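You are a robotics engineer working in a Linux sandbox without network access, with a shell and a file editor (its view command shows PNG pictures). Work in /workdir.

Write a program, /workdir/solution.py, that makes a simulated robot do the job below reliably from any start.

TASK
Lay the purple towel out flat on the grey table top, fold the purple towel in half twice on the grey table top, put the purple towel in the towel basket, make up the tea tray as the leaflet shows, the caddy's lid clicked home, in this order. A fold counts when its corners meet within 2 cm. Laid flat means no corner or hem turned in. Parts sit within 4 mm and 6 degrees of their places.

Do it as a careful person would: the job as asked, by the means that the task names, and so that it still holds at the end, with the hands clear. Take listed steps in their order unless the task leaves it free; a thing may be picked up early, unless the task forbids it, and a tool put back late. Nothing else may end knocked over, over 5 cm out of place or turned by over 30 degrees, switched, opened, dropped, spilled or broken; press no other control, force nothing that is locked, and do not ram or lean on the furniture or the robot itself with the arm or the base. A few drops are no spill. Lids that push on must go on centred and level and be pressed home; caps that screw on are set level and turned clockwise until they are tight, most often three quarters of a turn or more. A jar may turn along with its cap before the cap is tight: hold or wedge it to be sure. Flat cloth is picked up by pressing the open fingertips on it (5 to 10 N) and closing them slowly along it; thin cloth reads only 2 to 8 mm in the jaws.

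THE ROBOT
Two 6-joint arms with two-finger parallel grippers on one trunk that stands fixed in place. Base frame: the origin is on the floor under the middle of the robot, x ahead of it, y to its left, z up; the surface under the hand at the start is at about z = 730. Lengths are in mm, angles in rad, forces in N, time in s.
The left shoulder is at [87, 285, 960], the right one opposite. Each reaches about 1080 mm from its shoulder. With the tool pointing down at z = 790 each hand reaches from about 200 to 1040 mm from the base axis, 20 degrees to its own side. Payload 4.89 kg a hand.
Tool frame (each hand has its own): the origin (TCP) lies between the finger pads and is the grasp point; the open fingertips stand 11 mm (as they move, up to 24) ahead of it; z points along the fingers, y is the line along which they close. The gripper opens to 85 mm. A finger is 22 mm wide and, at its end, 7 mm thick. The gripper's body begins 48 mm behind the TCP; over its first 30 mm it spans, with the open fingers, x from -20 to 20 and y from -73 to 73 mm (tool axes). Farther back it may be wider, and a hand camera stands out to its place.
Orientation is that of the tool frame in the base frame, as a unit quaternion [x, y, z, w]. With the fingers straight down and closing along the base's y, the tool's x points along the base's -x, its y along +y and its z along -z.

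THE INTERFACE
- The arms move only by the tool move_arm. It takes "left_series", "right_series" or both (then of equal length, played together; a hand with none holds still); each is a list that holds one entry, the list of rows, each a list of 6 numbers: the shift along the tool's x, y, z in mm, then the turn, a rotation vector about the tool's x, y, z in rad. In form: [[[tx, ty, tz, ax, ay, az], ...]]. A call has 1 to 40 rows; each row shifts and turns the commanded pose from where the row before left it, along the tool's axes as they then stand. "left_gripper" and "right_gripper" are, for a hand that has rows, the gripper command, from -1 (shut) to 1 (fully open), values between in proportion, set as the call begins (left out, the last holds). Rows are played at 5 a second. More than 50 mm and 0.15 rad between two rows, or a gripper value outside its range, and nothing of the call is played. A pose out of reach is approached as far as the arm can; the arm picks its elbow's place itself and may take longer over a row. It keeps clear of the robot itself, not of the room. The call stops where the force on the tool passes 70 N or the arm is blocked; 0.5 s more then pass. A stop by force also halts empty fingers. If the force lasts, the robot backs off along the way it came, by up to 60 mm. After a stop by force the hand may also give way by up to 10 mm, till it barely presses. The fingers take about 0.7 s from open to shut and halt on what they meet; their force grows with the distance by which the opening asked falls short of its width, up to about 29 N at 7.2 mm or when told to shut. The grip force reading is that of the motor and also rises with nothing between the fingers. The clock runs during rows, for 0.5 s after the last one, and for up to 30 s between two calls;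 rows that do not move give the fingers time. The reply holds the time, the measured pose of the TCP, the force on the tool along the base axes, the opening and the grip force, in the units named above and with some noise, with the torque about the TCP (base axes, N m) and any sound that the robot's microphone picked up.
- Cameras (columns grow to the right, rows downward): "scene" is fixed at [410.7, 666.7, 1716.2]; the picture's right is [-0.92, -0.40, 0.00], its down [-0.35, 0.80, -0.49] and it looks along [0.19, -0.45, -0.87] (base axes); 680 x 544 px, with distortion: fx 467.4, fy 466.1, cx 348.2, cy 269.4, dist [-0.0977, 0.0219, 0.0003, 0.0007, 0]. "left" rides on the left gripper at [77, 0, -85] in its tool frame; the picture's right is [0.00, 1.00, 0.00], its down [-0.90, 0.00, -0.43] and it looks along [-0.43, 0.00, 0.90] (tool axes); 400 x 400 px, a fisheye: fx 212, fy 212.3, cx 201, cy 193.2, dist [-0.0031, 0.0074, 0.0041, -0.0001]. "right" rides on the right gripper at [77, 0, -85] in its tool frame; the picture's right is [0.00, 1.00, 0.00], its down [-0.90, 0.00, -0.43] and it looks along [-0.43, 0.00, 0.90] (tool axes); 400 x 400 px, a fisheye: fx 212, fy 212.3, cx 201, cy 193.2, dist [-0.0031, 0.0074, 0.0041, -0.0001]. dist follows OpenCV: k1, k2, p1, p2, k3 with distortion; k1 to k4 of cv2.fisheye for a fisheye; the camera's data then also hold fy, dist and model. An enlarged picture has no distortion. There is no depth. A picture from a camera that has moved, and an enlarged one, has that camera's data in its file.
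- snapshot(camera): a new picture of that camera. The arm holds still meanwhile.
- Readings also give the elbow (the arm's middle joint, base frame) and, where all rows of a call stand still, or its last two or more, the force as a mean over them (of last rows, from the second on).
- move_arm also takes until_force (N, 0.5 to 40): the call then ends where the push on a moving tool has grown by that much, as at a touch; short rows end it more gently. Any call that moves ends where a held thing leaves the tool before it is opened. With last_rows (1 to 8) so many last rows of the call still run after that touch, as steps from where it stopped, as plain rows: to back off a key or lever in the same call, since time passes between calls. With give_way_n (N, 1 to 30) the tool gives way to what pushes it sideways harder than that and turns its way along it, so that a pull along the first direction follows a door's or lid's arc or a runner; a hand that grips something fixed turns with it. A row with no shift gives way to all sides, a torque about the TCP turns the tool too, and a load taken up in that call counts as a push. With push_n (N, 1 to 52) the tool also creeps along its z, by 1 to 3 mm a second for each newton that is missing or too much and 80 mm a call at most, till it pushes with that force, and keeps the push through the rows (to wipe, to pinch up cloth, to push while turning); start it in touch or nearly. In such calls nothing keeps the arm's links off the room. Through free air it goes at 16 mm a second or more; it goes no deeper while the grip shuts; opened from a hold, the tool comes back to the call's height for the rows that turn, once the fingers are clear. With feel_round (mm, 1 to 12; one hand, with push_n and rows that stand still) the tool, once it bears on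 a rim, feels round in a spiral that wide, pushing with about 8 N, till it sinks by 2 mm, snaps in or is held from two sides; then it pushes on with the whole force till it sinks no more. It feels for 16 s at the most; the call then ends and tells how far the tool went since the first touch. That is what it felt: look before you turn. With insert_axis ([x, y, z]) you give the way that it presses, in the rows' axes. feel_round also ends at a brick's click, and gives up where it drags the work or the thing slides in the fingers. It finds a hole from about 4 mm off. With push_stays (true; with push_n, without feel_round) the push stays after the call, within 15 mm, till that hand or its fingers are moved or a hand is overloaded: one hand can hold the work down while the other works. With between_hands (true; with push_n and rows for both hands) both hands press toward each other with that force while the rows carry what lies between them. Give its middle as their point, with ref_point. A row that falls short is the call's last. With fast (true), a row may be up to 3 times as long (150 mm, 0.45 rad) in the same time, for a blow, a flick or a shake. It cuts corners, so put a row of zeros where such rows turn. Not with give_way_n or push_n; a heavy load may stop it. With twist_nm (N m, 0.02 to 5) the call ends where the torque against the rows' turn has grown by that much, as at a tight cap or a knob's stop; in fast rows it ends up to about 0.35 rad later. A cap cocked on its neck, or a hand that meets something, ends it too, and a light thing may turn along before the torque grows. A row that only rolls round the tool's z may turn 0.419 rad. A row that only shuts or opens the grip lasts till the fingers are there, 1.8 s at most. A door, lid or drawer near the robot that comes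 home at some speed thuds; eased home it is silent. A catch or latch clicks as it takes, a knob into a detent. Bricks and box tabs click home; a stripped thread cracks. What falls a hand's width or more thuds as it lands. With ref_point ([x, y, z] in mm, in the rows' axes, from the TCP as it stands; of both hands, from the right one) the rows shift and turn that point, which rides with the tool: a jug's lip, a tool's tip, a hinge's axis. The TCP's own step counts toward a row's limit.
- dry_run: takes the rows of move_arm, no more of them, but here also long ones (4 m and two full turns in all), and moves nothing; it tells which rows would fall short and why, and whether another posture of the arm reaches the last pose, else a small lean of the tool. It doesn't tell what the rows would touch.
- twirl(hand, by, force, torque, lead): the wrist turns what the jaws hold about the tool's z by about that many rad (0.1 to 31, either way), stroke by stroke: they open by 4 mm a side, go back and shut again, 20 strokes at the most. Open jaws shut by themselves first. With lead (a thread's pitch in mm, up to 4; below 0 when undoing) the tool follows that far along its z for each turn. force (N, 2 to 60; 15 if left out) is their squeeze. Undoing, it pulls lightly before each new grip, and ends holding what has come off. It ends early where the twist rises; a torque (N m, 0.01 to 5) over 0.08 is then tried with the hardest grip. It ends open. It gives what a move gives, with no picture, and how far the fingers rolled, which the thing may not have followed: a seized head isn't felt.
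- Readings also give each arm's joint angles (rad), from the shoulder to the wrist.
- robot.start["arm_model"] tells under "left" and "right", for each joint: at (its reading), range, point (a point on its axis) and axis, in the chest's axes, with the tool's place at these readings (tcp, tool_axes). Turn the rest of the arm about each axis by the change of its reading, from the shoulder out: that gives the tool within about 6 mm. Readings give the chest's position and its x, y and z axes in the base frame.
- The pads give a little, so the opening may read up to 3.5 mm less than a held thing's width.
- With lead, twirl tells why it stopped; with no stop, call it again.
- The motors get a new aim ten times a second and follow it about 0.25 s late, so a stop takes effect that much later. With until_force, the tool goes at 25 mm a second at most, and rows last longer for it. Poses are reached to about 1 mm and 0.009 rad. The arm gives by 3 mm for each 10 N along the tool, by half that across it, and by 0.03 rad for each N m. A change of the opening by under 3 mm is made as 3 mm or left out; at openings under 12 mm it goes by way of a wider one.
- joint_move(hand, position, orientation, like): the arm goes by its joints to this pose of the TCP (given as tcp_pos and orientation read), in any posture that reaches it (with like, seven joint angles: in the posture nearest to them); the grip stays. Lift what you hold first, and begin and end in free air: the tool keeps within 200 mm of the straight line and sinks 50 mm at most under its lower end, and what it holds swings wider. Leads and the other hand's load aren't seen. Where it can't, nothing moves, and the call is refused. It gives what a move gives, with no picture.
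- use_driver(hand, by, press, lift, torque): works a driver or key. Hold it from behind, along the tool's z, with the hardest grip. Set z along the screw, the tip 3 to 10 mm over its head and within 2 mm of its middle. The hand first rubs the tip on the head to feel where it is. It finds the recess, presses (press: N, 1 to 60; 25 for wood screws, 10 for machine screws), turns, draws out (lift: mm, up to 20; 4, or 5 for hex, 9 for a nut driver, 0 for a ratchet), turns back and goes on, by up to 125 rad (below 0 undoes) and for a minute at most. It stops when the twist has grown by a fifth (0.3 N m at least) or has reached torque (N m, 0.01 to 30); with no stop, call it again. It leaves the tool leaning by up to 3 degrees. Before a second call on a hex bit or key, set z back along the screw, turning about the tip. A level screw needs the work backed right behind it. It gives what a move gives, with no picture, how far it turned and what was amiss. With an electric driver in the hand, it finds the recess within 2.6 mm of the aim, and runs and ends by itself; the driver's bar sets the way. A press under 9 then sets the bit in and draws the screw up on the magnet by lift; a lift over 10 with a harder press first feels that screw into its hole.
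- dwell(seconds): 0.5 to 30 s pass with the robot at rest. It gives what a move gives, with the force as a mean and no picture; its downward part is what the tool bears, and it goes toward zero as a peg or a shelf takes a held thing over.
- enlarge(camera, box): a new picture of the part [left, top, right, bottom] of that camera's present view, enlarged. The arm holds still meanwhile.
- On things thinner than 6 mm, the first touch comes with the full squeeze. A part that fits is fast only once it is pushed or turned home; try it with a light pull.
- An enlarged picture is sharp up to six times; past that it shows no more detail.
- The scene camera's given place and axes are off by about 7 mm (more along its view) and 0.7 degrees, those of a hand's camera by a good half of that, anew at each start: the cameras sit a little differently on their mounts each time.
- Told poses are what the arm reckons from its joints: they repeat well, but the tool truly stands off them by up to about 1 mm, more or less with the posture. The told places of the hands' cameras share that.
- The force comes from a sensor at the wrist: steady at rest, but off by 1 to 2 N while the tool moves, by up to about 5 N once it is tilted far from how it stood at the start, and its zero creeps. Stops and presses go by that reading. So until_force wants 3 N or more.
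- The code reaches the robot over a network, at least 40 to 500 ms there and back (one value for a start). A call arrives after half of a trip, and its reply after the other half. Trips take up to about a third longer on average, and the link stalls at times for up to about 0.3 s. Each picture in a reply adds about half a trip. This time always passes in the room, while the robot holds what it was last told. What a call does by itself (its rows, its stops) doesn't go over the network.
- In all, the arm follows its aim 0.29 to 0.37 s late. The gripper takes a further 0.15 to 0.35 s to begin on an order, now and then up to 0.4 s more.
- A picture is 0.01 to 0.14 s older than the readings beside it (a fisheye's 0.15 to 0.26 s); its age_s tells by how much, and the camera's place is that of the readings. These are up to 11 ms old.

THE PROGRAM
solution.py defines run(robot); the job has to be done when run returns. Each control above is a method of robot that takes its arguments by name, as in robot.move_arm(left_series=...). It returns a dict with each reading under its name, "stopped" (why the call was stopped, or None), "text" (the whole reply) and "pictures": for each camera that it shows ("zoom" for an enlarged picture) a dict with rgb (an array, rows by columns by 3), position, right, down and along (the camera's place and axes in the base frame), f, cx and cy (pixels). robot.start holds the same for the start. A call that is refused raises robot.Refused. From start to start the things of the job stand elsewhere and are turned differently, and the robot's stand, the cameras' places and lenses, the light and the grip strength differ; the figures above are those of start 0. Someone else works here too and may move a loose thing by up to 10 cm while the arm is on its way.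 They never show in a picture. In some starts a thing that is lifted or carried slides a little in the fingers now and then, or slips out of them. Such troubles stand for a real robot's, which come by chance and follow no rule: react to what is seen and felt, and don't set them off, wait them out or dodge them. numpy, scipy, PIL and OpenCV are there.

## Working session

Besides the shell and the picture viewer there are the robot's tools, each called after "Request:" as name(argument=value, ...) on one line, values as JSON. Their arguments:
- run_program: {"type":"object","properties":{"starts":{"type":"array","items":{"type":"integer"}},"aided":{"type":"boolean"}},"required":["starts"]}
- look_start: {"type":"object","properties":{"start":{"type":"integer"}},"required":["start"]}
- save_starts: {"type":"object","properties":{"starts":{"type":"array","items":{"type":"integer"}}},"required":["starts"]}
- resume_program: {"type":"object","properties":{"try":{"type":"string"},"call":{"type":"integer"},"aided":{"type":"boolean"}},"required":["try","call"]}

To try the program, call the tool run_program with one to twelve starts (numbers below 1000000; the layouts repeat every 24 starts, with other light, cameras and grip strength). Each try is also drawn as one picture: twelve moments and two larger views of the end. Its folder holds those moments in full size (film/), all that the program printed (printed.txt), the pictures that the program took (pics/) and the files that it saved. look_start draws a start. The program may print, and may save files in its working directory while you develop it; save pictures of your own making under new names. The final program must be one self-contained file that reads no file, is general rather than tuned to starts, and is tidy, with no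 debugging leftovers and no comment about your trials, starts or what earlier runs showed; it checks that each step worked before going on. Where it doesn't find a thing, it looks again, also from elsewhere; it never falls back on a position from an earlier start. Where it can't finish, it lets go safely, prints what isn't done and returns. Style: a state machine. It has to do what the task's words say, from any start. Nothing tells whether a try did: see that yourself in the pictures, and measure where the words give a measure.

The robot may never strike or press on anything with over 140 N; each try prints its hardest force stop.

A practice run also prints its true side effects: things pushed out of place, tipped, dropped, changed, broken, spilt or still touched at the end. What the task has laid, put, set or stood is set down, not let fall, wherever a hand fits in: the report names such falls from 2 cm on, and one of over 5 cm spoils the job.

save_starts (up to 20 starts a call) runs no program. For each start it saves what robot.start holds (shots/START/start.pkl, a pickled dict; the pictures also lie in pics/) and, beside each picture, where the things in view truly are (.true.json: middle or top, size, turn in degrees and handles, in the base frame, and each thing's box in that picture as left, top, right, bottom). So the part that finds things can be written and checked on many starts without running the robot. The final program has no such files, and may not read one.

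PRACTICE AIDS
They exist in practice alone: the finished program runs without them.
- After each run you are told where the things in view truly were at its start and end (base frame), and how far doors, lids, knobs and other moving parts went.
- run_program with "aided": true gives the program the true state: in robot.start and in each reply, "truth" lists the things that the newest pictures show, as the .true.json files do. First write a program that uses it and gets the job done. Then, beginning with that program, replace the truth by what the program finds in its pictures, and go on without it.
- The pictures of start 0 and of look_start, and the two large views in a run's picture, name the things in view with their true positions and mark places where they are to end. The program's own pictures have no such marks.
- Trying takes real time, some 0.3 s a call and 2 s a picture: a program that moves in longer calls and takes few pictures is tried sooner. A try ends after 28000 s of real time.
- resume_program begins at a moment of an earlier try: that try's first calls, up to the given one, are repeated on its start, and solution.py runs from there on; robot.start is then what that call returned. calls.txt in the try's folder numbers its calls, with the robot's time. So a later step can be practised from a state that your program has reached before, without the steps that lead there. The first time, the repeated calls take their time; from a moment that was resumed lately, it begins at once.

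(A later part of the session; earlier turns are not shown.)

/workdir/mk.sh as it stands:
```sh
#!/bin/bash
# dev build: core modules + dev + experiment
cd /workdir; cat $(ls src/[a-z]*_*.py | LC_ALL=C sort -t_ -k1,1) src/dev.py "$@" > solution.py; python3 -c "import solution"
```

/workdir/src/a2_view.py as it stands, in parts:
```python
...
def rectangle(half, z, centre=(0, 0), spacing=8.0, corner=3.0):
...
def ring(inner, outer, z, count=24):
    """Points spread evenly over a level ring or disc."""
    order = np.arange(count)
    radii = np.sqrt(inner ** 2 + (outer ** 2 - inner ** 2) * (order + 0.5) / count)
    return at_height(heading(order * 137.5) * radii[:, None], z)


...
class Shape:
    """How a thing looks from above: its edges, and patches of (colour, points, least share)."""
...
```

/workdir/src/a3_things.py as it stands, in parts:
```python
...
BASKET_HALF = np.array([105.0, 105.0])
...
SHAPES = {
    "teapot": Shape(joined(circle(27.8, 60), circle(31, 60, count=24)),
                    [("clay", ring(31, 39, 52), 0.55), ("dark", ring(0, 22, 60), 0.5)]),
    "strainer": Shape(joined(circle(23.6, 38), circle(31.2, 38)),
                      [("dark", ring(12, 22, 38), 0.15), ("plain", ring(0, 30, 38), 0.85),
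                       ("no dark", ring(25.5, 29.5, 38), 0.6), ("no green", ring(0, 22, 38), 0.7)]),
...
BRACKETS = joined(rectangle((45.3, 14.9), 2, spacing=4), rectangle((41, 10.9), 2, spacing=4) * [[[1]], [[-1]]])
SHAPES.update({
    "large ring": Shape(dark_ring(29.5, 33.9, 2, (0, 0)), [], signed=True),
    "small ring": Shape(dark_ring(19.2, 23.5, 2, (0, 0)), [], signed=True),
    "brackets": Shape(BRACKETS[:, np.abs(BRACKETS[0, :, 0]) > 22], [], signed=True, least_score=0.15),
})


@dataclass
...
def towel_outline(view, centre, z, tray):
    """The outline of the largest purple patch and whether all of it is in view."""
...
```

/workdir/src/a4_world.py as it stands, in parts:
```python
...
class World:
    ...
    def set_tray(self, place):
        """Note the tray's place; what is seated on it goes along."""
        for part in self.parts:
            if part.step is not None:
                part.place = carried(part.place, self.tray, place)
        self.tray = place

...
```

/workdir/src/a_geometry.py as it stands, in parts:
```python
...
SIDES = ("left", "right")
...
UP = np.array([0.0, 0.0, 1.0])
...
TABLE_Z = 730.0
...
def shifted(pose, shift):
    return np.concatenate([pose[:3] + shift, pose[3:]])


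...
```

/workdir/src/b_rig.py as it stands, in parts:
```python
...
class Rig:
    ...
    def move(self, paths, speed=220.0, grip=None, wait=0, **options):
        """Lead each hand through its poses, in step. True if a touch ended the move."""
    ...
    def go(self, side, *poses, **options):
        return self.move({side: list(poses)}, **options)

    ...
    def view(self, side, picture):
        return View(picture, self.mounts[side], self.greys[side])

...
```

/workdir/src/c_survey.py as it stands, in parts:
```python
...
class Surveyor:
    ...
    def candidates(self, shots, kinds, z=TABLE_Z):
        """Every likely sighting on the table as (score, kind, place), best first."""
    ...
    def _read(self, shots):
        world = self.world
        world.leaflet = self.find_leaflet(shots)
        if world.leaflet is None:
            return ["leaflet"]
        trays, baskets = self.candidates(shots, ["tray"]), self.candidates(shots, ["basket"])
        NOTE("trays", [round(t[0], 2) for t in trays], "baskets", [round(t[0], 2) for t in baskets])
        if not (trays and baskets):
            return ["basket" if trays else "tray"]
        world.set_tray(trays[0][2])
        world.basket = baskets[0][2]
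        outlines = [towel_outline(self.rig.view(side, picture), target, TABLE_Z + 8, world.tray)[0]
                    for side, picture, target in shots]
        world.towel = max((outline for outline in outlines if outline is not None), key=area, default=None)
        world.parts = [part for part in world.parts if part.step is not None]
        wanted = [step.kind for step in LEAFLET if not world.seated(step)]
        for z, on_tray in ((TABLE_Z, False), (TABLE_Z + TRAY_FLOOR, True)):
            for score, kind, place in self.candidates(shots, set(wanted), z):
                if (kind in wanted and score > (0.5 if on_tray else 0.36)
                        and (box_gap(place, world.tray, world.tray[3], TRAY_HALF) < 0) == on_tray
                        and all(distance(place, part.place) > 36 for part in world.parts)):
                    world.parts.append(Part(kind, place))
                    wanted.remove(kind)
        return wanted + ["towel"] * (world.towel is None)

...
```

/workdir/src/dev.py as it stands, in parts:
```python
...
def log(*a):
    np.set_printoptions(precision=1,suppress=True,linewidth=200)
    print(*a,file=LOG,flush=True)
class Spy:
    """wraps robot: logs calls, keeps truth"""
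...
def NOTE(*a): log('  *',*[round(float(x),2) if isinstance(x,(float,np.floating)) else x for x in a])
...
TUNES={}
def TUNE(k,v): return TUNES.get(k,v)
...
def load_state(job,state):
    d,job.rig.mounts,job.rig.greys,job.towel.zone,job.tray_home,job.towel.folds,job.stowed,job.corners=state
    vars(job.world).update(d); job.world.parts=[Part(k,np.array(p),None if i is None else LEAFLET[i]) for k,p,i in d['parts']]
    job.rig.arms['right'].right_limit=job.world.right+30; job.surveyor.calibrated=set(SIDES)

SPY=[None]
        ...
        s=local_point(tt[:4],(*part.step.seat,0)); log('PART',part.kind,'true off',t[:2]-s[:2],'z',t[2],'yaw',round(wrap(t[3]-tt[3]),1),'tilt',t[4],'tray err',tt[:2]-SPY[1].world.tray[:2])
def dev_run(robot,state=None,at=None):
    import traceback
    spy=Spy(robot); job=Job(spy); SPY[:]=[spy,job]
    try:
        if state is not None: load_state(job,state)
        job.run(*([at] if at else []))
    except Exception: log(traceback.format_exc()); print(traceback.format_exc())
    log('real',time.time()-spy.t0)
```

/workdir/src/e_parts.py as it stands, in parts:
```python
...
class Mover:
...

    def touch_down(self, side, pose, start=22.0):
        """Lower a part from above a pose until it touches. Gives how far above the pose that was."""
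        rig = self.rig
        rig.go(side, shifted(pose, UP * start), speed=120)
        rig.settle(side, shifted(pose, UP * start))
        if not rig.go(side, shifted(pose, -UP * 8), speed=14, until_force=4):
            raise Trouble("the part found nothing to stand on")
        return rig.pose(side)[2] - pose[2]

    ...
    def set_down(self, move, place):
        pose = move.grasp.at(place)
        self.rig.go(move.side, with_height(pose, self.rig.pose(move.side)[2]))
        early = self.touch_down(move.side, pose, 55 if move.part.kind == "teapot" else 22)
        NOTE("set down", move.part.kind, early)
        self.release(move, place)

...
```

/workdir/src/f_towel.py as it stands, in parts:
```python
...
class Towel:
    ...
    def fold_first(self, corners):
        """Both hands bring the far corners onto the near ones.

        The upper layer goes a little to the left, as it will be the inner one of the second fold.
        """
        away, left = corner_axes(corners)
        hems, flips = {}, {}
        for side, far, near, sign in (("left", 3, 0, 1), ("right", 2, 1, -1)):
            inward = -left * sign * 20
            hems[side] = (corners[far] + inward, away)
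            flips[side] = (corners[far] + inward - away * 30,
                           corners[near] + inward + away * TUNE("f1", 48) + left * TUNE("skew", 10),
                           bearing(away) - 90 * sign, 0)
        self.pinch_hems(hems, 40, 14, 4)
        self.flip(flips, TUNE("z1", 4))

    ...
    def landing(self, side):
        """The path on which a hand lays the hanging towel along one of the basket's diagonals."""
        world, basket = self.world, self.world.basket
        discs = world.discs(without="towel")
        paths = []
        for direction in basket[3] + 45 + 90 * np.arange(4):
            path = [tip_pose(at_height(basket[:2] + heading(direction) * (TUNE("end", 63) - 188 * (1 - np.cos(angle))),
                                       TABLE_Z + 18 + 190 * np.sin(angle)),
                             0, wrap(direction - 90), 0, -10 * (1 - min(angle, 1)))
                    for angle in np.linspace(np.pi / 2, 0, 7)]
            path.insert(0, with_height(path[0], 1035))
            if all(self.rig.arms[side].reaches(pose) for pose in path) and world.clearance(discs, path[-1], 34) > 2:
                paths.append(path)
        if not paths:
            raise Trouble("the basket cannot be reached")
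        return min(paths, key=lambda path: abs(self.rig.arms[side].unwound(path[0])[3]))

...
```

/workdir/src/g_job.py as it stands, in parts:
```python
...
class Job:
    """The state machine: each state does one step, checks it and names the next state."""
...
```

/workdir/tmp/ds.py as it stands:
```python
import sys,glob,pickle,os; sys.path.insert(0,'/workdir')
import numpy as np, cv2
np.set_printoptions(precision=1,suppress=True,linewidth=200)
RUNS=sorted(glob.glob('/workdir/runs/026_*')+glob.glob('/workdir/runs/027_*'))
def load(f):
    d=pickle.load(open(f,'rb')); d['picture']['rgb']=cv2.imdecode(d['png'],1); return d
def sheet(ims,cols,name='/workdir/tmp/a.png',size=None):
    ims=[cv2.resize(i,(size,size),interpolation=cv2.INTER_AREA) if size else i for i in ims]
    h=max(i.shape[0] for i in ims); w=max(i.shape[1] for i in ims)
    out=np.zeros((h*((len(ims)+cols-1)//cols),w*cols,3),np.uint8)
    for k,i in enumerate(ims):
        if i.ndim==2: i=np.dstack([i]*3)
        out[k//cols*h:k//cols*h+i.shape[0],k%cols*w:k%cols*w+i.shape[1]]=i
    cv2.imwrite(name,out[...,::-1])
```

View /workdir/runs/034_start49/film.png

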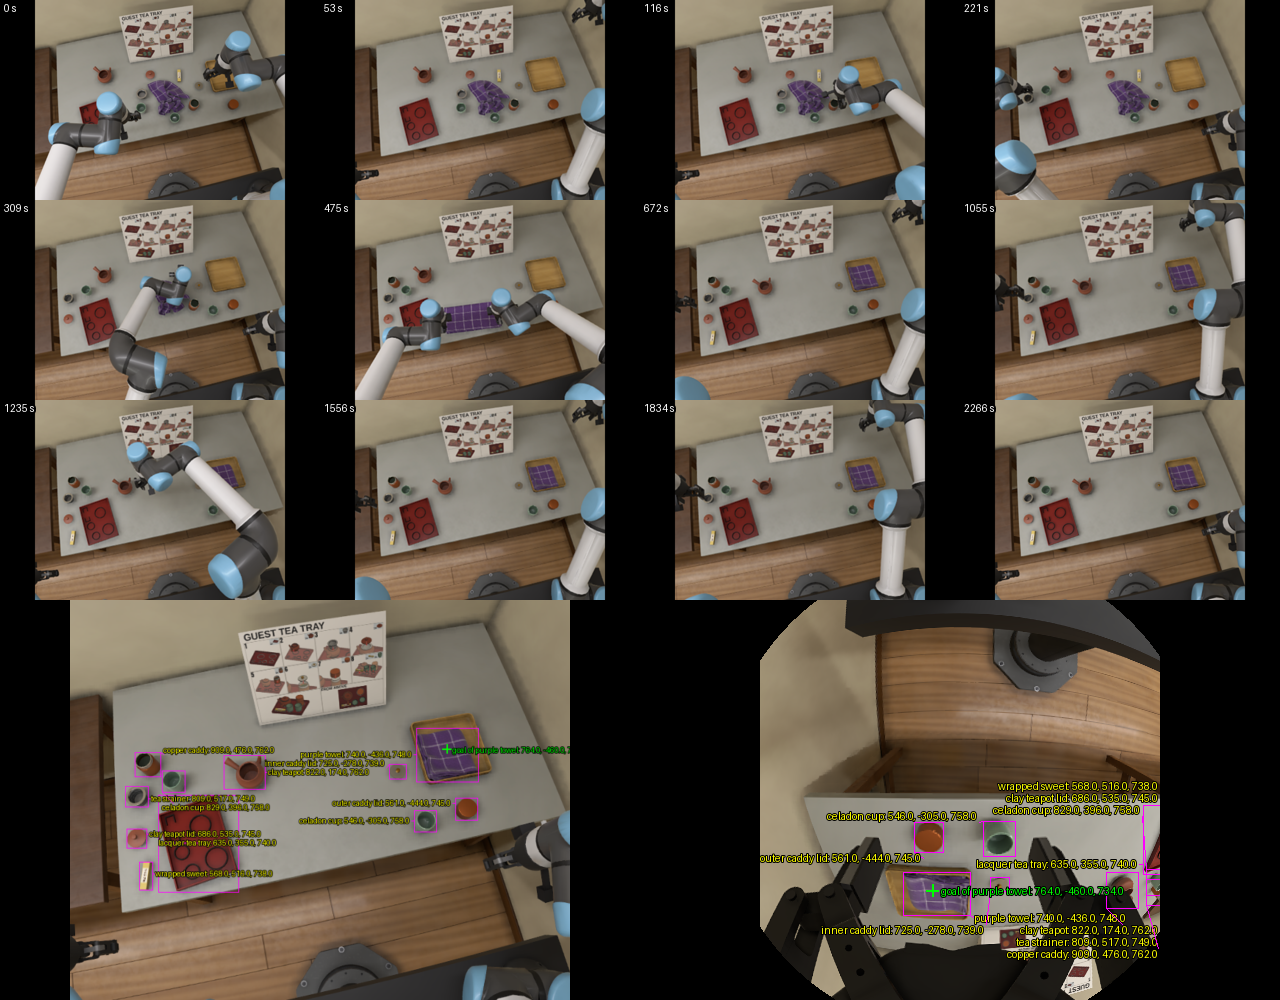

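```bash
cd /workdir && cat exp/r2.py | head -20; grep -n "^   #2[4-9][0-9] " runs/034_start49/log.txt | cut -c1-170 | sed -n 1,45p; sed -n 238,243p runs/034_start49/calls.txt | cut -c1-150
```

```text
def run(robot):
    rig=Rig(robot)
    def dry(paths):
        k={}
        for s,P in paths.items():
            a=rig.arms[s]; t=[rig.pose(s)]
            for p in P:
                p=a.unwound(np.array(p,float)); h=t[-1]; t+=[h+(p-h)*u for u in np.linspace(0,1,7)[1:]]
            k[s+'_series']=[rig._rows(t)]
        try: return robot.dry_run(**k)['text'].replace('\n',' ')[:150]
        except robot.Refused as e: return 'REF '+str(e)[:100]
    rig.move({'left':[np.array([560,260,950,0,0,0.])],'right':[np.array([560,-200,950,0,0,0.])]})
    for front,zy in((438,-110),(438,185),(538,-40),(538,125)):
        for far in SIDES:
            for lf,ln in((0,0),(10,10),(0,25),(15,20)):
                near=OTHER[far]; xn=front+34+22; xf=xn+116
                P={far:[[xf+(0 if far=='left' else 0),zy-140+(330 if far=='left' else 0),900,0,-lf,0],[xf,zy-140,800,0,-lf,0],[xf,zy-140,757,0,-lf,0],[xf,zy,870,0,-lf,0],[xf,zy+140,775,0,-lf,0]],
                   near:[[xn-60,zy-140+(330 if near=='left' else 0),900,180,-ln,0],[xn,zy-140,800,180,-ln,0],[xn,zy-140,757,180,-ln,0],[xn,zy,870,180,-ln,0],[xn,zy+140,775,180,-ln,0]]}
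                # keep the near wrist on one side of its stop
                Q={far:P[far],near:[[*p[:3],0,ln,0] for p in P[near]]}
313:   #240 enlarge {'camera': 'left', 'box': [96, 12, 306, 222]}
317:   #241 533.2 r [830.2, -465.8, 948.9, -0.6, -4.8, 0.2] F[0.1, 0.3, 0.0] w85.2 g0.2 j-13   
318:   #242 enlarge {'camera': 'right', 'box': [91, 6, 311, 226]}
319:   #243 537.5 l [368.2, 518.5, 1021.7, 0.6, -0.2, 0.1] F[0.1, -0.3, -0.7] w85.2 g0.0 j-41   
320:   #244 542.9 r [530.9, 188.0, 825.1, 43.0, -0.1, -13.8] F[-0.6, -0.3, 0.7] w56.0 g0.0 j4   
321:   #245 544.3 r [535.1, 189.1, 760.8, 42.5, -0.2, -13.8] F[-0.6, -0.3, 0.9] w56.0 g0.5 j4   
322:   #246 545.9 r [535.8, 188.1, 756.9, 42.6, -0.1, -13.6] F[-1.1, -0.3, 6.0] w56.4 g0.7 j4 {'push_n': 8}  
323:   #247 547.6 r [538.9, 185.3, 759.5, 42.8, 0.1, -19.7] F[-3.6, 3.0, 7.4] w36.0 g1.7 j5 {'push_n': 8}  
324:   #248 549.8 r [545.5, 178.8, 759.9, 42.3, 0.2, -20.6] F[-0.3, -0.8, 6.9] w18.8 g3.4 j5 {'push_n': 8}  
325:   #249 551.4 r [549.0, 174.8, 761.1, 42.5, 0.4, -20.7] F[-1.1, -0.2, 8.4] w10.0 g24.2 j5 {'push_n': 8}  
326:   #250 555.9 r [571.2, 151.8, 1030.6, 42.7, -0.6, 0.1] F[-0.3, 0.2, -0.8] w9.6 g23.2 j-5   
327:   #251 563.5 r [850.3, -551.1, 1033.1, 43.7, -0.0, 0.3] F[-0.4, 0.5, -0.7] w9.6 g23.4 j-63   
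328:   #252 570.5 r [719.1, -410.9, 774.5, 43.5, 0.2, -10.2] F[0.4, -1.2, 8.7] w9.6 g23.1 j-53   
329:   #253 573.2 r [719.2, -410.9, 776.7, 43.5, 0.2, -10.2] F[-0.7, 0.0, 1.7] w33.6 g0.1 j-53   
330:   #254 574.9 r [718.6, -410.8, 850.8, 43.5, 0.2, -10.2] F[0.0, -0.2, -0.3] w33.6 g0.2 j-53   
331:   #255 577.9 r [834.4, -460.3, 1068.5, 0.2, -5.2, -0.1] F[-0.5, 0.5, -0.7] w85.2 g0.0 j-13   
332:   #256 enlarge {'camera': 'right', 'box': [96, 12, 306, 222]}
336:   #257 581.6 l [701.7, 353.3, 950.0, 0.1, -4.6, 0.0] F[-0.4, 0.3, -0.3] w85.2 g0.0 j-6   
337:   #258 enlarge {'camera': 'left', 'box': [91, 6, 311, 226]}
340:   #259 586.1 l [947.1, 319.1, 894.4, 41.0, -0.2, 0.1] F[-0.4, 0.3, -0.7] w48.4 g0.1 j39   
341:   #260 enlarge {'camera': 'left', 'box': [104, 17, 296, 209]}
342:   #261 588.0 l [949.7, 319.3, 835.4, 41.5, -0.1, 0.1] F[-0.1, 0.7, -0.3] w48.4 g0.2 j39   
343:   #262 enlarge {'camera': 'left', 'box': [117, 34, 285, 202]}
345:   #263 591.4 l [950.6, 319.6, 780.8, 40.9, -0.1, 0.0] F[-0.5, 0.5, -0.7] w48.4 g0.0 j39 {'until_force': 6}  
346:   #264 592.6 l [949.7, 319.9, 780.0, 41.4, 0.1, -0.3] F[0.3, -0.1, -0.5] w48.4 g0.2 j39   
347:   #265 593.8 l [949.9, 318.8, 780.3, 41.0, -0.1, 0.0] F[0.3, 0.5, -0.5] w48.4 g0.1 j39   
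348:   #266 596.2 l [950.0, 319.2, 780.4, 41.0, 0.1, 0.2] F[0.1, 1.2, -0.6] w21.2 g25.8 j39   
349:   #267 597.7 l [950.4, 319.6, 806.1, 41.3, -0.1, -0.1] F[-0.2, 0.0, -2.3] w21.2 g26.1 j39   
350:   #268 599.2 l [949.2, 319.6, 896.1, 41.1, -0.1, -0.2] F[-0.1, 0.6, -2.7] w21.2 g25.0 j39   
351:   #269 601.4 l [844.6, 238.4, 895.4, 61.3, 0.3, 0.1] F[0.1, 0.0, -2.6] w21.2 g26.0 j65   
352:   #270 enlarge {'camera': 'left', 'box': [137, 0, 265, 128]}
353:   #271 602.9 l [818.0, 190.1, 895.3, 61.3, 0.1, -0.1] F[0.1, 0.3, -1.9] w21.2 g25.6 j69   
354:   #272 604.4 l [817.3, 190.3, 835.5, 61.3, 0.1, -0.1] F[-0.7, 0.9, -2.8] w21.2 g25.4 j68   
355:   #273 605.6 l [817.1, 190.3, 835.3, 61.3, 0.1, -0.1] F[-0.1, 0.5, -2.6] w21.2 g26.0 j68   
356:   #274 606.8 l [818.3, 190.8, 835.0, 61.3, -0.5, 0.3] F[0.1, 0.7, -2.2] w21.2 g25.9 j68   
357:   #275 608.9 l [818.6, 190.9, 822.5, 61.3, -0.5, 0.3] F[-0.1, 0.7, -2.0] w21.2 g26.3 j68 {'until_force': 4} stopped in row 7 (left hand): the force on the tool chang
359:   #276 610.9 l [818.6, 191.0, 822.6, 61.3, -0.5, 0.3] F[-0.1, 0.5, -0.7] w33.2 g0.1 j68   
360:   #277 612.1 l [818.7, 191.0, 852.9, 61.3, -0.5, 0.3] F[-0.2, 0.0, -0.9] w33.2 g0.0 j68   
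361:   #278 613.3 l [818.5, 190.7, 885.3, 61.3, -0.5, 0.3] F[0.0, 0.5, -0.4] w33.2 g0.1 j68   
364:   #279 617.0 l [855.9, 260.4, 864.9, 61.1, -41.7, -0.1] F[-0.1, 1.3, -0.8] w48.0 g0.0 j45   
365:   #280 enlarge {'camera': 'left', 'box': [117, 51, 283, 217]}
368:   #281 619.3 l [855.9, 260.4, 865.0, 61.1, -41.7, -0.1] F[0.0, 1.3, -0.7] w60.4 g0.1 j45   
369:   #282 620.9 l [863.6, 274.9, 910.2, 61.1, -41.7, -0.1] F[-0.4, 1.5, -1.0] w60.0 g0.0 j44   
371:   #283 625.8 l [687.0, 456.0, 1058.5, 0.3, -4.9, -0.1] F[0.3, 0.0, -0.7] w85.2 g0.2 j-15   
372:   #284 enlarge {'camera': 'left', 'box': [98, 14, 304, 220]}
238 525.8 s move_arm
239 528.5 s move_arm
240 528.6 s enlarge
241 533.2 s move_arm
242 533.4 s enlarge
243 537.5 s move_arm
```

```bash
cd /workdir && ls shots | head -30 | tr '\n' ' '; cat > res.sh <<'EOF'
#!/bin/bash
# res.sh RUN CALL exp.py : dev build with the saved state of that call embedded
cd /workdir; python3 - "$1" "$2" <<'PY' > tmp/state.py
import sys,pickle,base64
s=pickle.load(open('/workdir/shots/0/start.pkl','rb'))
print('SAVED=pickle.loads(__import__("base64").b64decode(%r))'%base64.b64encode(open(f'/workdir/runs/{sys.argv[1]}/state{sys.argv[2]}.pkl','rb').read()))
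print('MODEL=pickle.loads(__import__("base64").b64decode(%r))'%base64.b64encode(pickle.dumps(s['arm_model'])))
print('CALL0=',sys.argv[2])
PY
./mk.sh tmp/state.py "${@:3}"
EOF
chmod +x res.sh; python3 - <<'EOF'
s=open('src/dev.py').read()
s=s[:s.index('def dev_run')]+'''def resumed(robot):
    spy=Spy(robot); spy.n=CALL0
    pics={h:spy.snapshot(camera=h)['pictures'][h] for h in SIDES}
    r=spy.move_arm(left_series=[[[0.]*6]],right_series=[[[0.]*6]])
    spy.start={**r,'pictures':pics,'arm_model':MODEL}
    job=Job(spy); SPY[:]=[spy,job]; load_state(job,SAVED); return spy,job
def dev_run(robot,at=None):
    import traceback
    if at: spy,job=resumed(robot)
    else: spy=Spy(robot); job=Job(spy); SPY[:]=[spy,job]
    job.MOST_VISITS={**job.MOST_VISITS,'survey':TUNE('surveys',5)}
    try: job.run(*([at] if at else []))
    except Exception: log(traceback.format_exc()); print(traceback.format_exc())
    log('real',time.time()-spy.t0)
'''
open('src/dev.py','w').write(s)

p='src/c_survey.py'
s=open(p).read()
s=s.replace('''        if not (trays and baskets):
            return ["basket" if trays else "tray"]
        world.set_tray(trays[0][2])
        world.basket = baskets[0][2]
        outlines = [towel_outline(self.rig.view(side, picture), target, TABLE_Z + 8, world.tray)[0]
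                    for side, picture, target in shots]
        world.towel = max((outline for outline in outlines if outline is not None), key=area, default=None)
''','''        if not (trays and baskets):
            return ["basket" if trays else "tray"]
        world.set_tray(trays[0][2])
        world.basket = baskets[0][2]
        outlines = [towel_outline(self.rig.view(side, picture), target, TABLE_Z + 8, world.tray)[0]
                    for side, picture, target in shots]
        world.towel = max((outline for outline in outlines if outline is not None), key=area, default=None)
''')
s=s.replace('''        trays, baskets = self.candidates(shots, ["tray"]), self.candidates(shots, ["basket"])
''','''        trays = self.candidates(shots, ["tray"])
        baskets = self.candidates(shots, ["basket"]) or self.candidates(shots, ["full basket"])
''')
open(p,'w').write(s)

p='src/a3_things.py'
s=open(p).read()
s=s.replace('''SHAPES.update({
''','''SHAPES.update({
    "full basket": Shape(SHAPES["basket"].outline,
                         [("purple", ring(0, 60, 20, 8), 0.3),
                          ("warm", rectangle(BASKET_HALF - 6, 24, spacing=30)[0], 0.4),
                          ("no warm", rectangle(BASKET_HALF + 14, 20, spacing=30)[0], 0.7)],
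                         least_score=0.12, spacing=8, period=90, turn_step=4.5),
''')
open(p,'w').write(s)

p='src/e_parts.py'
s=open(p).read()
s=s.replace('''    def touch_down(self, side, pose, start=22.0):''','''    def touch_down(self, side, pose, start=22.0, force=4.0):''').replace("speed=14, until_force=4)","speed=14, until_force=force)")
s=s.replace('''        early = self.touch_down(move.side, pose, 55 if move.part.kind == "teapot" else 22)
''','''        # A teapot that hangs askew touches early and is pushed level again.
        early = self.touch_down(move.side, pose, *((62, 13) if move.part.kind == "teapot" else (22, 4)))
''')
open(p,'w').write(s)
EOF
cat > exp/r3.py <<'EOF'
def run(robot):
    TUNES.update(end=35,surveys=2)
    dev_run(robot,'stow')
EOF
./res.sh 034_start49 240 exp/r3.py
```

```text
0 1 10 11 12 13 14 15 16 17 18 19 2 20 21 22 23 24 25 26 27 3 4 5 6 7 8 9 
```

Request:
resume_program(try="034_start49", call=240, aided=true)

```text
start 49: the program ran to its end; ended at 868 s after 138 calls; force stops 0; side effects: none; picture: runs/035_start49/film.png
truly, at the start (base frame, mm): purple towel middle [680.0, -80.0, 749.0], its own corners [[588.0, -34.0, 733.0], [633.0, -139.0, 733.0], [658.0, -202.0, 738.0], [801.0, 30.0, 738.0]], 34% lying open; grey table top top [858.0, -80.0, 730.0], turned -90.0 degrees; chaki basket top [764.0, -460.0, 734.0], turned -91.0 degrees; lacquer tea tray middle [635.0, 355.0, 740.0], turned -172.0 degrees; clay teapot middle [926.0, 285.0, 762.0], turned 130.0 degrees; tea strainer middle [738.0, 75.0, 749.0], turned -173.0 degrees; clay teapot lid middle [863.0, 0.0, 744.0], turned 35.0 degrees; copper caddy middle [607.0, -211.0, 762.0], turned 167.0 degrees; inner caddy lid middle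 [725.0, -278.0, 739.0], turned -132.0 degrees; celadon cup middle [649.0, 92.0, 758.0], turned -55.0 degrees; celadon cup middle [551.0, -82.0, 758.0], turned 67.0 degrees; wrapped sweet middle [816.0, -175.0, 738.0], turned -12.0 degrees; outer caddy lid middle [561.0, -444.0, 745.0], turned -115.0 degrees; towel basket middle [764.0, -460.0, 744.0], turned -91.0 degrees
truly, at the end (base frame, mm): purple towel middle [748.0, -453.0, 749.0], its own corners [[677.0, -390.0, 737.0], [677.0, -385.0, 764.0], [681.0, -376.0, 749.0], [690.0, -376.0, 746.0]], 26% lying open; grey table top top [858.0, -80.0, 730.0], turned -90.0 degrees; chaki basket top [764.0, -460.0, 734.0], turned -91.0 degrees; lacquer tea tray middle [635.0, 355.0, 740.0], turned -172.0 degrees; clay teapot middle [913.0, 282.0, 762.0], turned 136.0 degrees; tea strainer middle [809.0, 517.0, 749.0], turned -113.0 degrees; clay teapot lid middle [686.0, 535.0, 745.0], turned 75.0 degrees; copper caddy middle [909.0, 476.0, 762.0], turned -70.0 degrees; inner caddy lid middle [725.0, -278.0, 739.0], turned -132.0 degrees; celadon cup middle [829.0, 396.0, 758.0], turned -30.0 degrees; celadon cup middle [546.0, -305.0, 758.0], turned 47.0 degrees; wrapped sweet middle [568.0, 516.0, 738.0], turned -13.0 degrees; outer caddy lid middle [561.0, -444.0, 745.0], turned -115.0 degrees
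Trouble in 'assemble': the part found nothing to stand on.
Trouble while recovering: the part found nothing to stand on.
Trouble in 'assemble': the part found nothing to stand on.
Trouble while recovering: the part found nothing to stand on.
Trouble in 'assemble': the part found nothing to stand on.
Trouble while recovering: the part found nothing to stand on.
Giving up: too many tries at 'survey'.
Not done: teapot, strainer, teapot lid, caddy, inner lid, outer lid, cup, cup, sweet.
```

```bash
cd /workdir && grep -v "^   #" runs/035_start49/log.txt | cut -c1-260 | head -30; grep -B9 -m1 "TROUBLE" runs/035_start49/log.txt | cut -c1-200
```

```text
=== stow call 243 real 4
  * tidy? 2 [[674.0, -372.0], [673.0, -537.0], [833.0, -525.0], [827.0, -372.0]] [165.  160.9 153.9 153. ] [-5.4 -3.2 -6.  -7.4] 0.99 0.2
TOWEL folds 2 ok spread 19 [[677, -390, 737], [677, -385, 764], [681, -376, 749], [690, -376, 746]] 0.26 773.0
=== return_tray call 259 real 162
=== assemble call 261 real 169
  * relay teapot [900.6 278.9 730.  131.3] left [947.2 319.8 780.3  41.3   0.    0. ] [788.  136.  730.  151.3]
  * second look teapot [0.2 0.3]
  * TROUBLE assemble the part found nothing to stand on
=== recover call 276 real 222
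=== survey call 284 real 251
  * leaflet 0.63 [973.4 -91.2 730.   -2. ]
  * trays [np.float32(0.61), np.float32(0.6)] baskets [np.float32(0.45), np.float32(0.41), np.float32(0.36), np.float32(0.35)]
  * missing []
=== return_tray call 305 real 317
=== assemble call 307 real 336
  * relay teapot [898.7 276.1 730.  133.8] left [943.4 319.1 780.3  43.8   0.    0. ] [788.  136.  730.  153.8]
  * second look teapot [0.2 0.9]
  * TROUBLE assemble the part found nothing to stand on
=== recover call 322 real 375
=== survey call 330 real 414
  * leaflet 0.65 [973.4 -91.2 730.   -2. ]
  * trays [np.float32(0.61), np.float32(0.6)] baskets [np.float32(0.45), np.float32(0.42), np.float32(0.36), np.float32(0.35)]
  * missing []
=== return_tray call 351 real 509
=== assemble call 353 real 548
  * relay teapot [892.2 274.2 730.  134.2] left [936.6 317.4 780.3  44.2   0.    0. ] [788.  136.  730.  154.2]
  * second look teapot [-0.2  0.4]
  * TROUBLE assemble the part found nothing to stand on
=== recover call 369 real 605
real 653.0640952587128
   #268 597.9 l [949.7, 319.4, 805.8, 40.9, -0.1, -0.2] F[-0.1, 0.2, -1.8] w21.2 g25.8 j39   
   #269 599.3 l [949.8, 320.0, 895.5, 40.9, -0.1, -0.2] F[-0.1, 0.9, -2.9] w21.2 g25.8 j39   
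   #270 601.5 l [844.6, 237.5, 896.3, 61.4, 0.5, 0.2] F[0.0, 0.2, -2.6] w21.2 g26.4 j65   
   #271 enlarge {'camera': 'left', 'box': [137, 0, 265, 128]}
   #272 603.1 l [817.6, 190.5, 896.5, 61.5, -0.2, -0.1] F[0.2, 0.2, -2.7] w21.2 g26.0 j69   
   #273 604.5 l [817.7, 191.1, 841.9, 61.0, -0.2, 0.1] F[-0.1, 0.4, -2.3] w21.2 g26.1 j68   
   #274 605.7 l [817.6, 190.0, 842.5, 61.5, -0.1, 0.2] F[0.0, 0.6, -2.5] w21.2 g25.8 j69   
   #275 606.9 l [817.6, 190.0, 842.9, 61.5, 0.1, -0.3] F[-0.1, 0.4, -2.4] w21.2 g25.7 j69   
   #276 613.0 l [818.6, 191.0, 774.9, 61.1, 0.3, -0.0] F[1.4, 1.3, 3.0] w21.2 g25.7 j68 {'until_force': 13}  
  * TROUBLE assemble the part found nothing to stand on
```

```bash
cd /workdir && sed -n '1,2p;258,262p' runs/035_start49/calls.txt; python3 - <<'EOF'
p='src/e_parts.py'
s=open(p).read()
s=s.replace('''    def touch_down(self, side, pose, start=22.0, force=4.0):''','''    def touch_down(self, side, pose, start=22.0):''').replace("speed=14, until_force=force)","speed=14, until_force=4)")
s=s.replace('''        # A teapot that hangs askew touches early and is pushed level again.
        early = self.touch_down(move.side, pose, *((62, 13) if move.part.kind == "teapot" else (22, 4)))
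        NOTE("set down", move.part.kind, early)
''','''        if move.part.kind == "teapot" and not move.grasp.steady:
            # The teapot hangs askew; it touches early and comes level as the hand goes on.
            self.rig.go(move.side, shifted(pose, UP * 62))
            self.rig.go(move.side, pose, until_force=13, wait=2)
        else:
            NOTE("set down", move.part.kind, self.touch_down(move.side, pose))
''')
open(p,'w').write(s)
p='src/f_towel.py'
s=open(p).read()
s=s.replace('TUNE("end", 63) - 188 *','TUNE("end", 30) - TUNE("run", 170) *').replace('TUNE("skew", 10)','TUNE("skew", 9)')
open(p,'w').write(s)
EOF
cat > exp/r3.py <<'EOF'
def run(robot):
    TUNES.update(surveys=2)
    dev_run(robot,'assemble')
EOF
./res.sh 035_start49 261 exp/r3.py
```

```text
1 3.2 s move_arm
2 5.9 s move_arm
258 580.3 s move_arm
259 580.5 s enlarge
260 584.1 s move_arm
261 584.3 s enlarge
262 588.7 s move_arm
```

Request:
resume_program(try="035_start49", call=261, aided=true)

```text
start 49: the program ran to its end; ended at 881 s after 103 calls; force stops 0; side effects: none; picture: runs/036_start49/film.png
truly, at the start (base frame, mm): purple towel middle [680.0, -80.0, 749.0], its own corners [[588.0, -34.0, 733.0], [633.0, -139.0, 733.0], [658.0, -202.0, 738.0], [801.0, 30.0, 738.0]], 34% lying open; grey table top top [858.0, -80.0, 730.0], turned -90.0 degrees; chaki basket top [764.0, -460.0, 734.0], turned -91.0 degrees; lacquer tea tray middle [635.0, 355.0, 740.0], turned -172.0 degrees; clay teapot middle [926.0, 285.0, 762.0], turned 130.0 degrees; tea strainer middle [738.0, 75.0, 749.0], turned -173.0 degrees; clay teapot lid middle [863.0, 0.0, 744.0], turned 35.0 degrees; copper caddy middle [607.0, -211.0, 762.0], turned 167.0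 degrees; inner caddy lid middle [725.0, -278.0, 739.0], turned -132.0 degrees; celadon cup middle [649.0, 92.0, 758.0], turned -55.0 degrees; celadon cup middle [551.0, -82.0, 758.0], turned 67.0 degrees; wrapped sweet middle [816.0, -175.0, 738.0], turned -12.0 degrees; outer caddy lid middle [561.0, -444.0, 745.0], turned -115.0 degrees; towel basket middle [764.0, -460.0, 744.0], turned -91.0 degrees
truly, at the end (base frame, mm): purple towel middle [748.0, -453.0, 749.0], its own corners [[677.0, -390.0, 737.0], [677.0, -385.0, 764.0], [681.0, -376.0, 749.0], [690.0, -376.0, 746.0]], 26% lying open; grey table top top [858.0, -80.0, 730.0], turned -90.0 degrees; chaki basket top [764.0, -460.0, 734.0], turned -91.0 degrees; lacquer tea tray middle [635.0, 355.0, 740.0], turned -172.0 degrees; clay teapot middle [1074.0, 373.0, 754.0], turned 118.0 degrees; tea strainer middle [809.0, 517.0, 749.0], turned -113.0 degrees; clay teapot lid middle [686.0, 535.0, 745.0], turned 75.0 degrees; copper caddy middle [909.0, 476.0, 762.0], turned -70.0 degrees; inner caddy lid middle [725.0, -278.0, 739.0], turned -132.0 degrees; celadon cup middle [829.0, 396.0, 758.0], turned -30.0 degrees; celadon cup middle [546.0, -305.0, 758.0], turned 47.0 degrees; wrapped sweet middle [568.0, 516.0, 738.0], turned -13.0 degrees; outer caddy lid middle [561.0, -444.0, 745.0], turned -115.0 degrees
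Trouble in 'assemble': stopped in row 1 (left hand): the held thing left the tool; the commanded pose is now the measured one.
Trouble in 'assemble': the teapot was not found.
Trouble in 'assemble': the teapot was not found.
Giving up: too many tries at 'survey'.
Not done: teapot, strainer, teapot lid, caddy, inner lid, outer lid, cup, cup, sweet.
```

```bash
cd /workdir && grep -B24 -A4 -m1 "TROUBLE" runs/036_start49/log.txt | cut -c1-220
```

```text
   #262 snapshot {'camera': 'left'}
   #263 snapshot {'camera': 'right'}
   #264 586.0 l [701.7, 352.7, 949.2, -0.3, -4.9, -0.1] F[-0.4, 0.5, 0.1] w85.2 g0.1 j-6   
   #264 586.0 r [832.7, -460.6, 1069.0, -0.3, -4.9, -0.1] F[-0.4, 0.4, 0.0] w85.2 g0.1 j-12   
=== assemble call 264 real 5
  * relay teapot [900.6 278.9 730.  131.3] left [947.2 319.8 780.3  41.3   0.    0. ] [788.  136.  730.  151.3]
   #265 589.8 l [946.8, 319.9, 895.7, 41.5, 0.0, -0.3] F[-0.2, 0.8, -0.5] w48.4 g0.0 j39   
   #266 enlarge {'camera': 'left', 'box': [106, 17, 296, 207]}
   #267 591.8 l [950.2, 319.4, 834.7, 41.4, -0.3, 0.1] F[0.1, 0.2, -0.7] w48.4 g0.1 j39   
   #268 enlarge {'camera': 'left', 'box': [117, 34, 285, 202]}
  * second look teapot [0.2 0.4]
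   #269 595.1 l [950.2, 320.4, 781.0, 41.0, 0.1, 0.1] F[0.1, 0.1, -0.3] w48.4 g0.1 j39 {'until_force': 6}  
   #270 596.3 l [949.9, 319.3, 780.2, 41.0, 0.1, 0.1] F[-0.3, 0.4, -0.2] w48.4 g0.2 j39   
   #271 597.6 l [950.1, 320.3, 780.2, 41.5, -0.3, -0.2] F[-0.3, 0.4, -0.8] w48.4 g0.0 j39   
   #272 600.0 l [950.2, 320.3, 780.2, 41.5, -0.3, -0.2] F[0.2, 0.3, -0.6] w21.6 g25.9 j39   
   #273 601.4 l [949.1, 319.4, 805.6, 41.6, 0.1, 0.1] F[0.0, 0.2, -1.9] w21.6 g25.7 j39   
   #274 602.8 l [949.8, 319.8, 896.5, 41.1, 0.1, 0.1] F[0.1, 0.5, -0.6] w21.2 g1.3 j39   
   #275 603.7 l [944.1, 314.2, 896.0, 42.3, 0.2, 0.2] F[0.1, 0.7, -1.4] w0.0 g20.7 j41  stopped in row 1 (left hand): the held thing left the tool; the commanded pose is now the  
  * TROUBLE assemble stopped in row 1 (left hand): the held thing left the tool; the commanded pose is now the measured one
=== recover call 275 real 33
=== survey call 275 real 33
   #276 607.7 l [686.5, 455.9, 1058.3, -0.2, -4.8, -0.0] F[0.7, 0.4, -0.1] w84.8 g0.1 j-15   
   #277 enlarge {'camera': 'left', 'box': [97, 14, 303, 220]}
```

View /workdir/runs/036_start49/film.png

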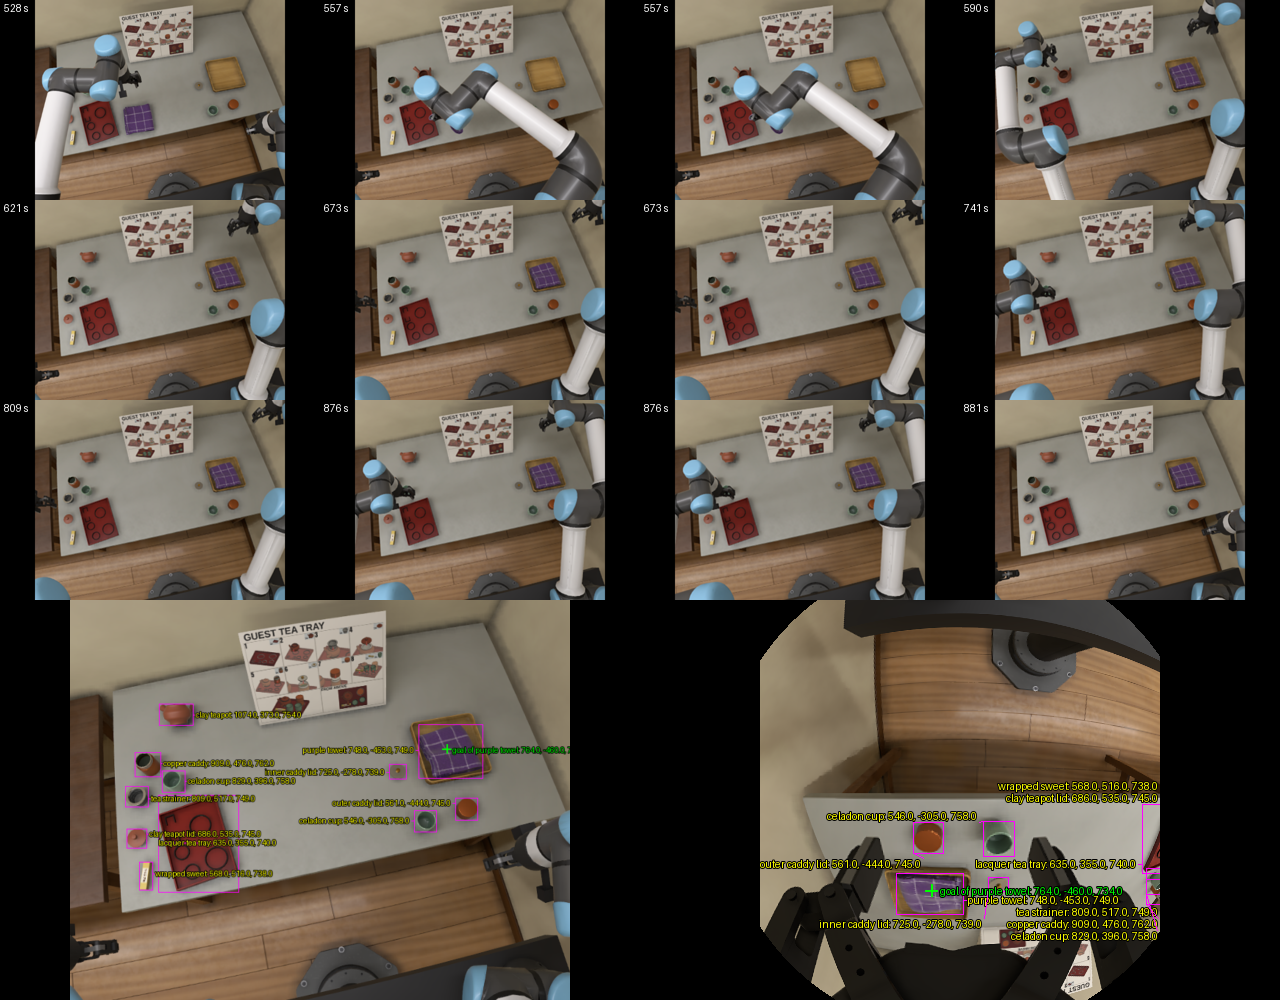

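```bash
cd /workdir && ls runs | head -30 | tr '\n' ' '; grep -l -i "teapot" exp/*.py; cat exp/e12.py | head -30; cd tmp; python3 p2.py $(seq 0 23) 2>&1 | cut -c1-230 | tail -26
```

```text
003_start0 004_start0 005_start1 005_start10 005_start11 005_start12 005_start21 005_start7 006_start12 007_start12 008_start12 009_start12 010_start12 011_start12 012_start12 013_start12 014_start12 015_start12 016_start12 017_start0 018_start0 019_start0 020_start0 021_start0 022_start0 023_start0 024_start24 024_start25 024_start26 024_start27 exp/data1.py
exp/e13.py
exp/e14.py
exp/r1.py
def run(robot):
    b=B(robot)
    T=[t for t in json.load(open('/workdir/shots/0/pics/000_scene.true.json'))['things']]
    P={t['name']:np.array(t.get('centre',t.get('top'))) for t in T}
    # side views, camera close to the table
    def side(h,X,az,rad,d=170,H=800):
        R=Rz(np.radians(az))@tool(0,0)
        # camera along = horizontal-ish
        R=Rz(np.radians(az))@tool(0,50)
        u=np.array([np.cos(np.radians(az)),np.sin(np.radians(az)),0])
        C=np.array([X[0],X[1],H])-d*u
        b.cam_to(h,C+[0,0,150],R,quiet=True)
        b.cam_to(h,C,R,hold=1)
        p=b.snap(h); b.zoom_at(h,p,X,rad)
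        b.cam_to(h,C+[0,0,150],R,quiet=True)
    b.go('left',grip=85)
    # fingers at several openings
    for w in (85,60,40,20,0):
        b.go('left',[620,620,900],DOWN,grip=w,hold=4)
        b.snap('left'); b.zoom('left',[100,190,300,390])
    b.go('left',grip=85)
    b.go('left',[620,400,1000],DOWN)
    # look at the right hand from the left one
    b.go('right',[700,100,900],tool(90),grip=85)
    b.cam_to('left',[700,430,930],Rz(np.radians(-90))@tool(0,60))
    for yaw in (90,0):
        b.go('right',None,tool(yaw))
        for w in (85,58,20,0):
            b.go('right',grip=w,hold=5)
            p=b.snap('left'); b.zoom_at('left',p,[700,100,960],125)
Traceback (most recent call last):
  File "/workdir/tmp/p2.py", line 34, in <module>
    for n in map(int,sys.argv[1:]): sim(n)
                                    ~~~^^^
  File "/workdir/tmp/p2.py", line 4, in sim
    j=make(n); w=j.world
  File "/workdir/tmp/p1.py", line 9, in make
    os.chdir('/workdir'); T=things(n); job=Job(FakeRobot(n)); w=job.world
                                           ~~~^^^^^^^^^^^^^^
  File "/workdir/solution.py", line 1658, in __init__
    self.failures = (Trouble, robot.Refused)
                              ^^^^^^^^^^^^^
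AttributeError: 'FakeRobot' object has no attribute 'Refused'
```

```bash
cd /workdir && cat tmp/p1.py | head -30; cat exp/e14.py; ls runs/02[0-2]_start0/pics | tr '\n' ' ' | cut -c1-1500
```

```text
from ds import *
from solution import *
from plan24 import things
import time
K={v:k for k,v in NAMES.items()}
class FakeRobot:
    def __init__(s,n): s.start=pickle.load(open(f'/workdir/shots/{n}/start.pkl','rb'))
def make(n):
    os.chdir('/workdir'); T=things(n); job=Job(FakeRobot(n)); w=job.world
    tab=[t for t in T if 'table' in t['name']]
    tab=tab[0]['top'] if tab else {9:[858,120,730]}.get(n)
    if tab is None: return None
    w.front=tab[0]-370; w.left=tab[1]+670; w.right=tab[1]-670; job.rig.arms['right'].right_limit=w.right+30
    w.leaflet=np.array([w.front+505,tab[1]-35,730,0.])
    if n<13:
        L=pickle.load(open(RUNS[n]+'/truth.pkl','rb'))['leaflet'][0]; w.leaflet=np.array([*(np.array(L['centre'][:2])-turned((94,0),L['yaw']+90)),730,L['yaw']+90])
    if n==22: w.basket=np.array([800,-250,730,20.])
    heap=np.array([[115,110],[110,50],[70,-40],[-20,-122],[-30,-70],[-70,-85],[-95,-30],[-95,60],[-50,90],[0,70]])
    for t in T:
        if t['name']=='purple towel': w.towel=heap+np.array(t['centre'][:2])
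        k=K.get(t['name'])
        if not k: continue
        c=np.array(t['centre'][:2],float)
        if k=='teapot': c-=turned([-10,-21.5],t['yaw'])
        p=np.array([*c,730,t['yaw']])
        if k in('tray','basket'): setattr(w,k,p)
        else: w.parts.append(Part(k,p))
    return job
if __name__=='__main__':
  for n in range(28):
def run(robot):
    b=B(robot); h='left'
    T=[t for t in json.load(open('/workdir/shots/0/pics/000_scene.true.json'))['things']]
    P={t['name']:np.array(t.get('centre',t.get('top'))) for t in T}
    tray=lambda u,v:np.array([549,460])+R2(-87.6)@[u,v]
    def get(h,name,ztip,w,yaw=0,near=None,wo=None):
        c=P[name] if near is None else near
        b.go(h,[c[0],c[1],880],tool(yaw),quiet=True,hold=1); r=b.r.snapshot(camera=h)
        L=sorted([t for t in r['truth'] if t['name']==name],key=lambda t:np.hypot(*(np.array(t['centre'][:2])-c[:2])))
        print('=====',name,L[0]['centre'])
        return pick(b,h,L[0]['centre'][:2],ztip,w,yaw,wo=wo)
    def put(name,xy,ztcp,yaw,w,prof=True,**kw):
        if prof:
            profile(b,h,0); b.go('right',[600,-330,1000],DOWN,quiet=True)
        R=tool(yaw)
        b.go(h,[*xy,910],R,quiet=True); b.go(h,[*xy,ztcp+10],R,hold=1,step=20); tr(b,name,xy)
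        b.go(h,[*xy,ztcp-8],R,step=3,until_force=4); tr(b,name,xy)
        if kw: b.go(h,hold=5,**kw); tr(b,name,xy)
        b.go(h,grip=w,hold=3,quiet=True); b.go(h,[*xy,900],R,quiet=True); tr(b,name,xy); print('want',xy)
    t=tr(b,'clay teapot'); pot=np.array(t['centre'][:2])+R2(t['yaw'])@[10,21.5]
    p=get(h,'tea strainer',764,63); put('tea strainer',pot,p[2]+31,45,75)
    p=get(h,'clay teapot lid',749,15,wo=35); put('clay teapot lid',pot,p[2]+62,0,30)
    p=get(h,'copper caddy',760,58,yaw=-20); put('copper caddy',tray(66,42),p[2]+8,70,72)
    p=get(h,'inner caddy lid',737,10,wo=30); put('inner caddy lid',tray(66,42),p[2]+62,70,16)
    b.go(h,[550,300,950],DOWN,quiet=True)
    p=get('right','outer caddy lid',745,58)
    b.go('right',[540,-130,880],quiet=True); b.go('right',[540,-130,p[2]+5],quiet=True); b.go('right',[540,-130,p[2]-3],step=3,until_force=4); b.go('right',grip=80,hold=2,quiet=True); b.path({'right':[([540,-130,880],None),([600,-400,1000],None)]},quiet=True)
    p=get(h,'outer caddy lid',745,58,near=np.array([540,-130])); put('outer caddy lid',tray(66,42),p[2]+70,70,72,push_n=25)
    p=get(h,'celadon cup',766,54,near=np.array([608,270]),yaw=90); put('celadon cup',tray(15,-50),p[2]+8,75,66)
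    p=get(h,'celadon cup',766,54,near=np.array([875,202]),yaw=0); put('celadon cup',tray(80,-35),p[2]+8,-35,66,prof=False)
runs/020_start0/pics: 000_left.json 000_left.png 000_right.json 000_right.png 000_scene.json 000_scene.png 010_left.json 010_left.png 012_left.json 012_left.png 015_left.json 015_left.png 021_left.json 021_left.png 027_left.json 027_left.png 030_left.json 030_left.png 032_left.json 032_left.png 038_left.json 038_left.png 045_left.json 045_left.png 047_left.json 047_left.png 050_left.json 050_left.png 056_left.json 056_left.png  runs/021_start0/pics: 000_left.json 000_left.png 000_right.json 000_right.png 000_scene.json 000_scene.png 002_left.json 002_left.png 012_left.json 012_left.png 015_left.json 015_left.png 018_left.json 018_left.png 024_left.json 024_left.png 026_left.json 026_left.png 036_left.json 036_left.png 039_left.json 039_left.png 042_left.json 042_left.png 048_left.json 048_left.png 050_left.json 050_left.png 055_left.json 055_left.png 057_left.json 057_left.png 060_left.json 060_left.png 066_left.json 066_left.png  runs/022_start0/pics: 000_left.json 000_left.png 000_right.json 000_right.png 000_scene.json 000_scene.png 002_left.json 002_left.png 008_left.json 008_left.png 013_left.json 013_left.png 019_left.json 019_left.png 024_left.json 024_left.png 030_left.json 030_left.png 035_left.json 035_left.png 041_left.json 041_left.png 046_left.json 046_left.png 052_left.json 052_left.png 057_left.json 057_left.png 063_left.json 063_left.png 068_left.json 068_left.png 075_left.json 075_left.png 080_left.json 080_left.png 
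```

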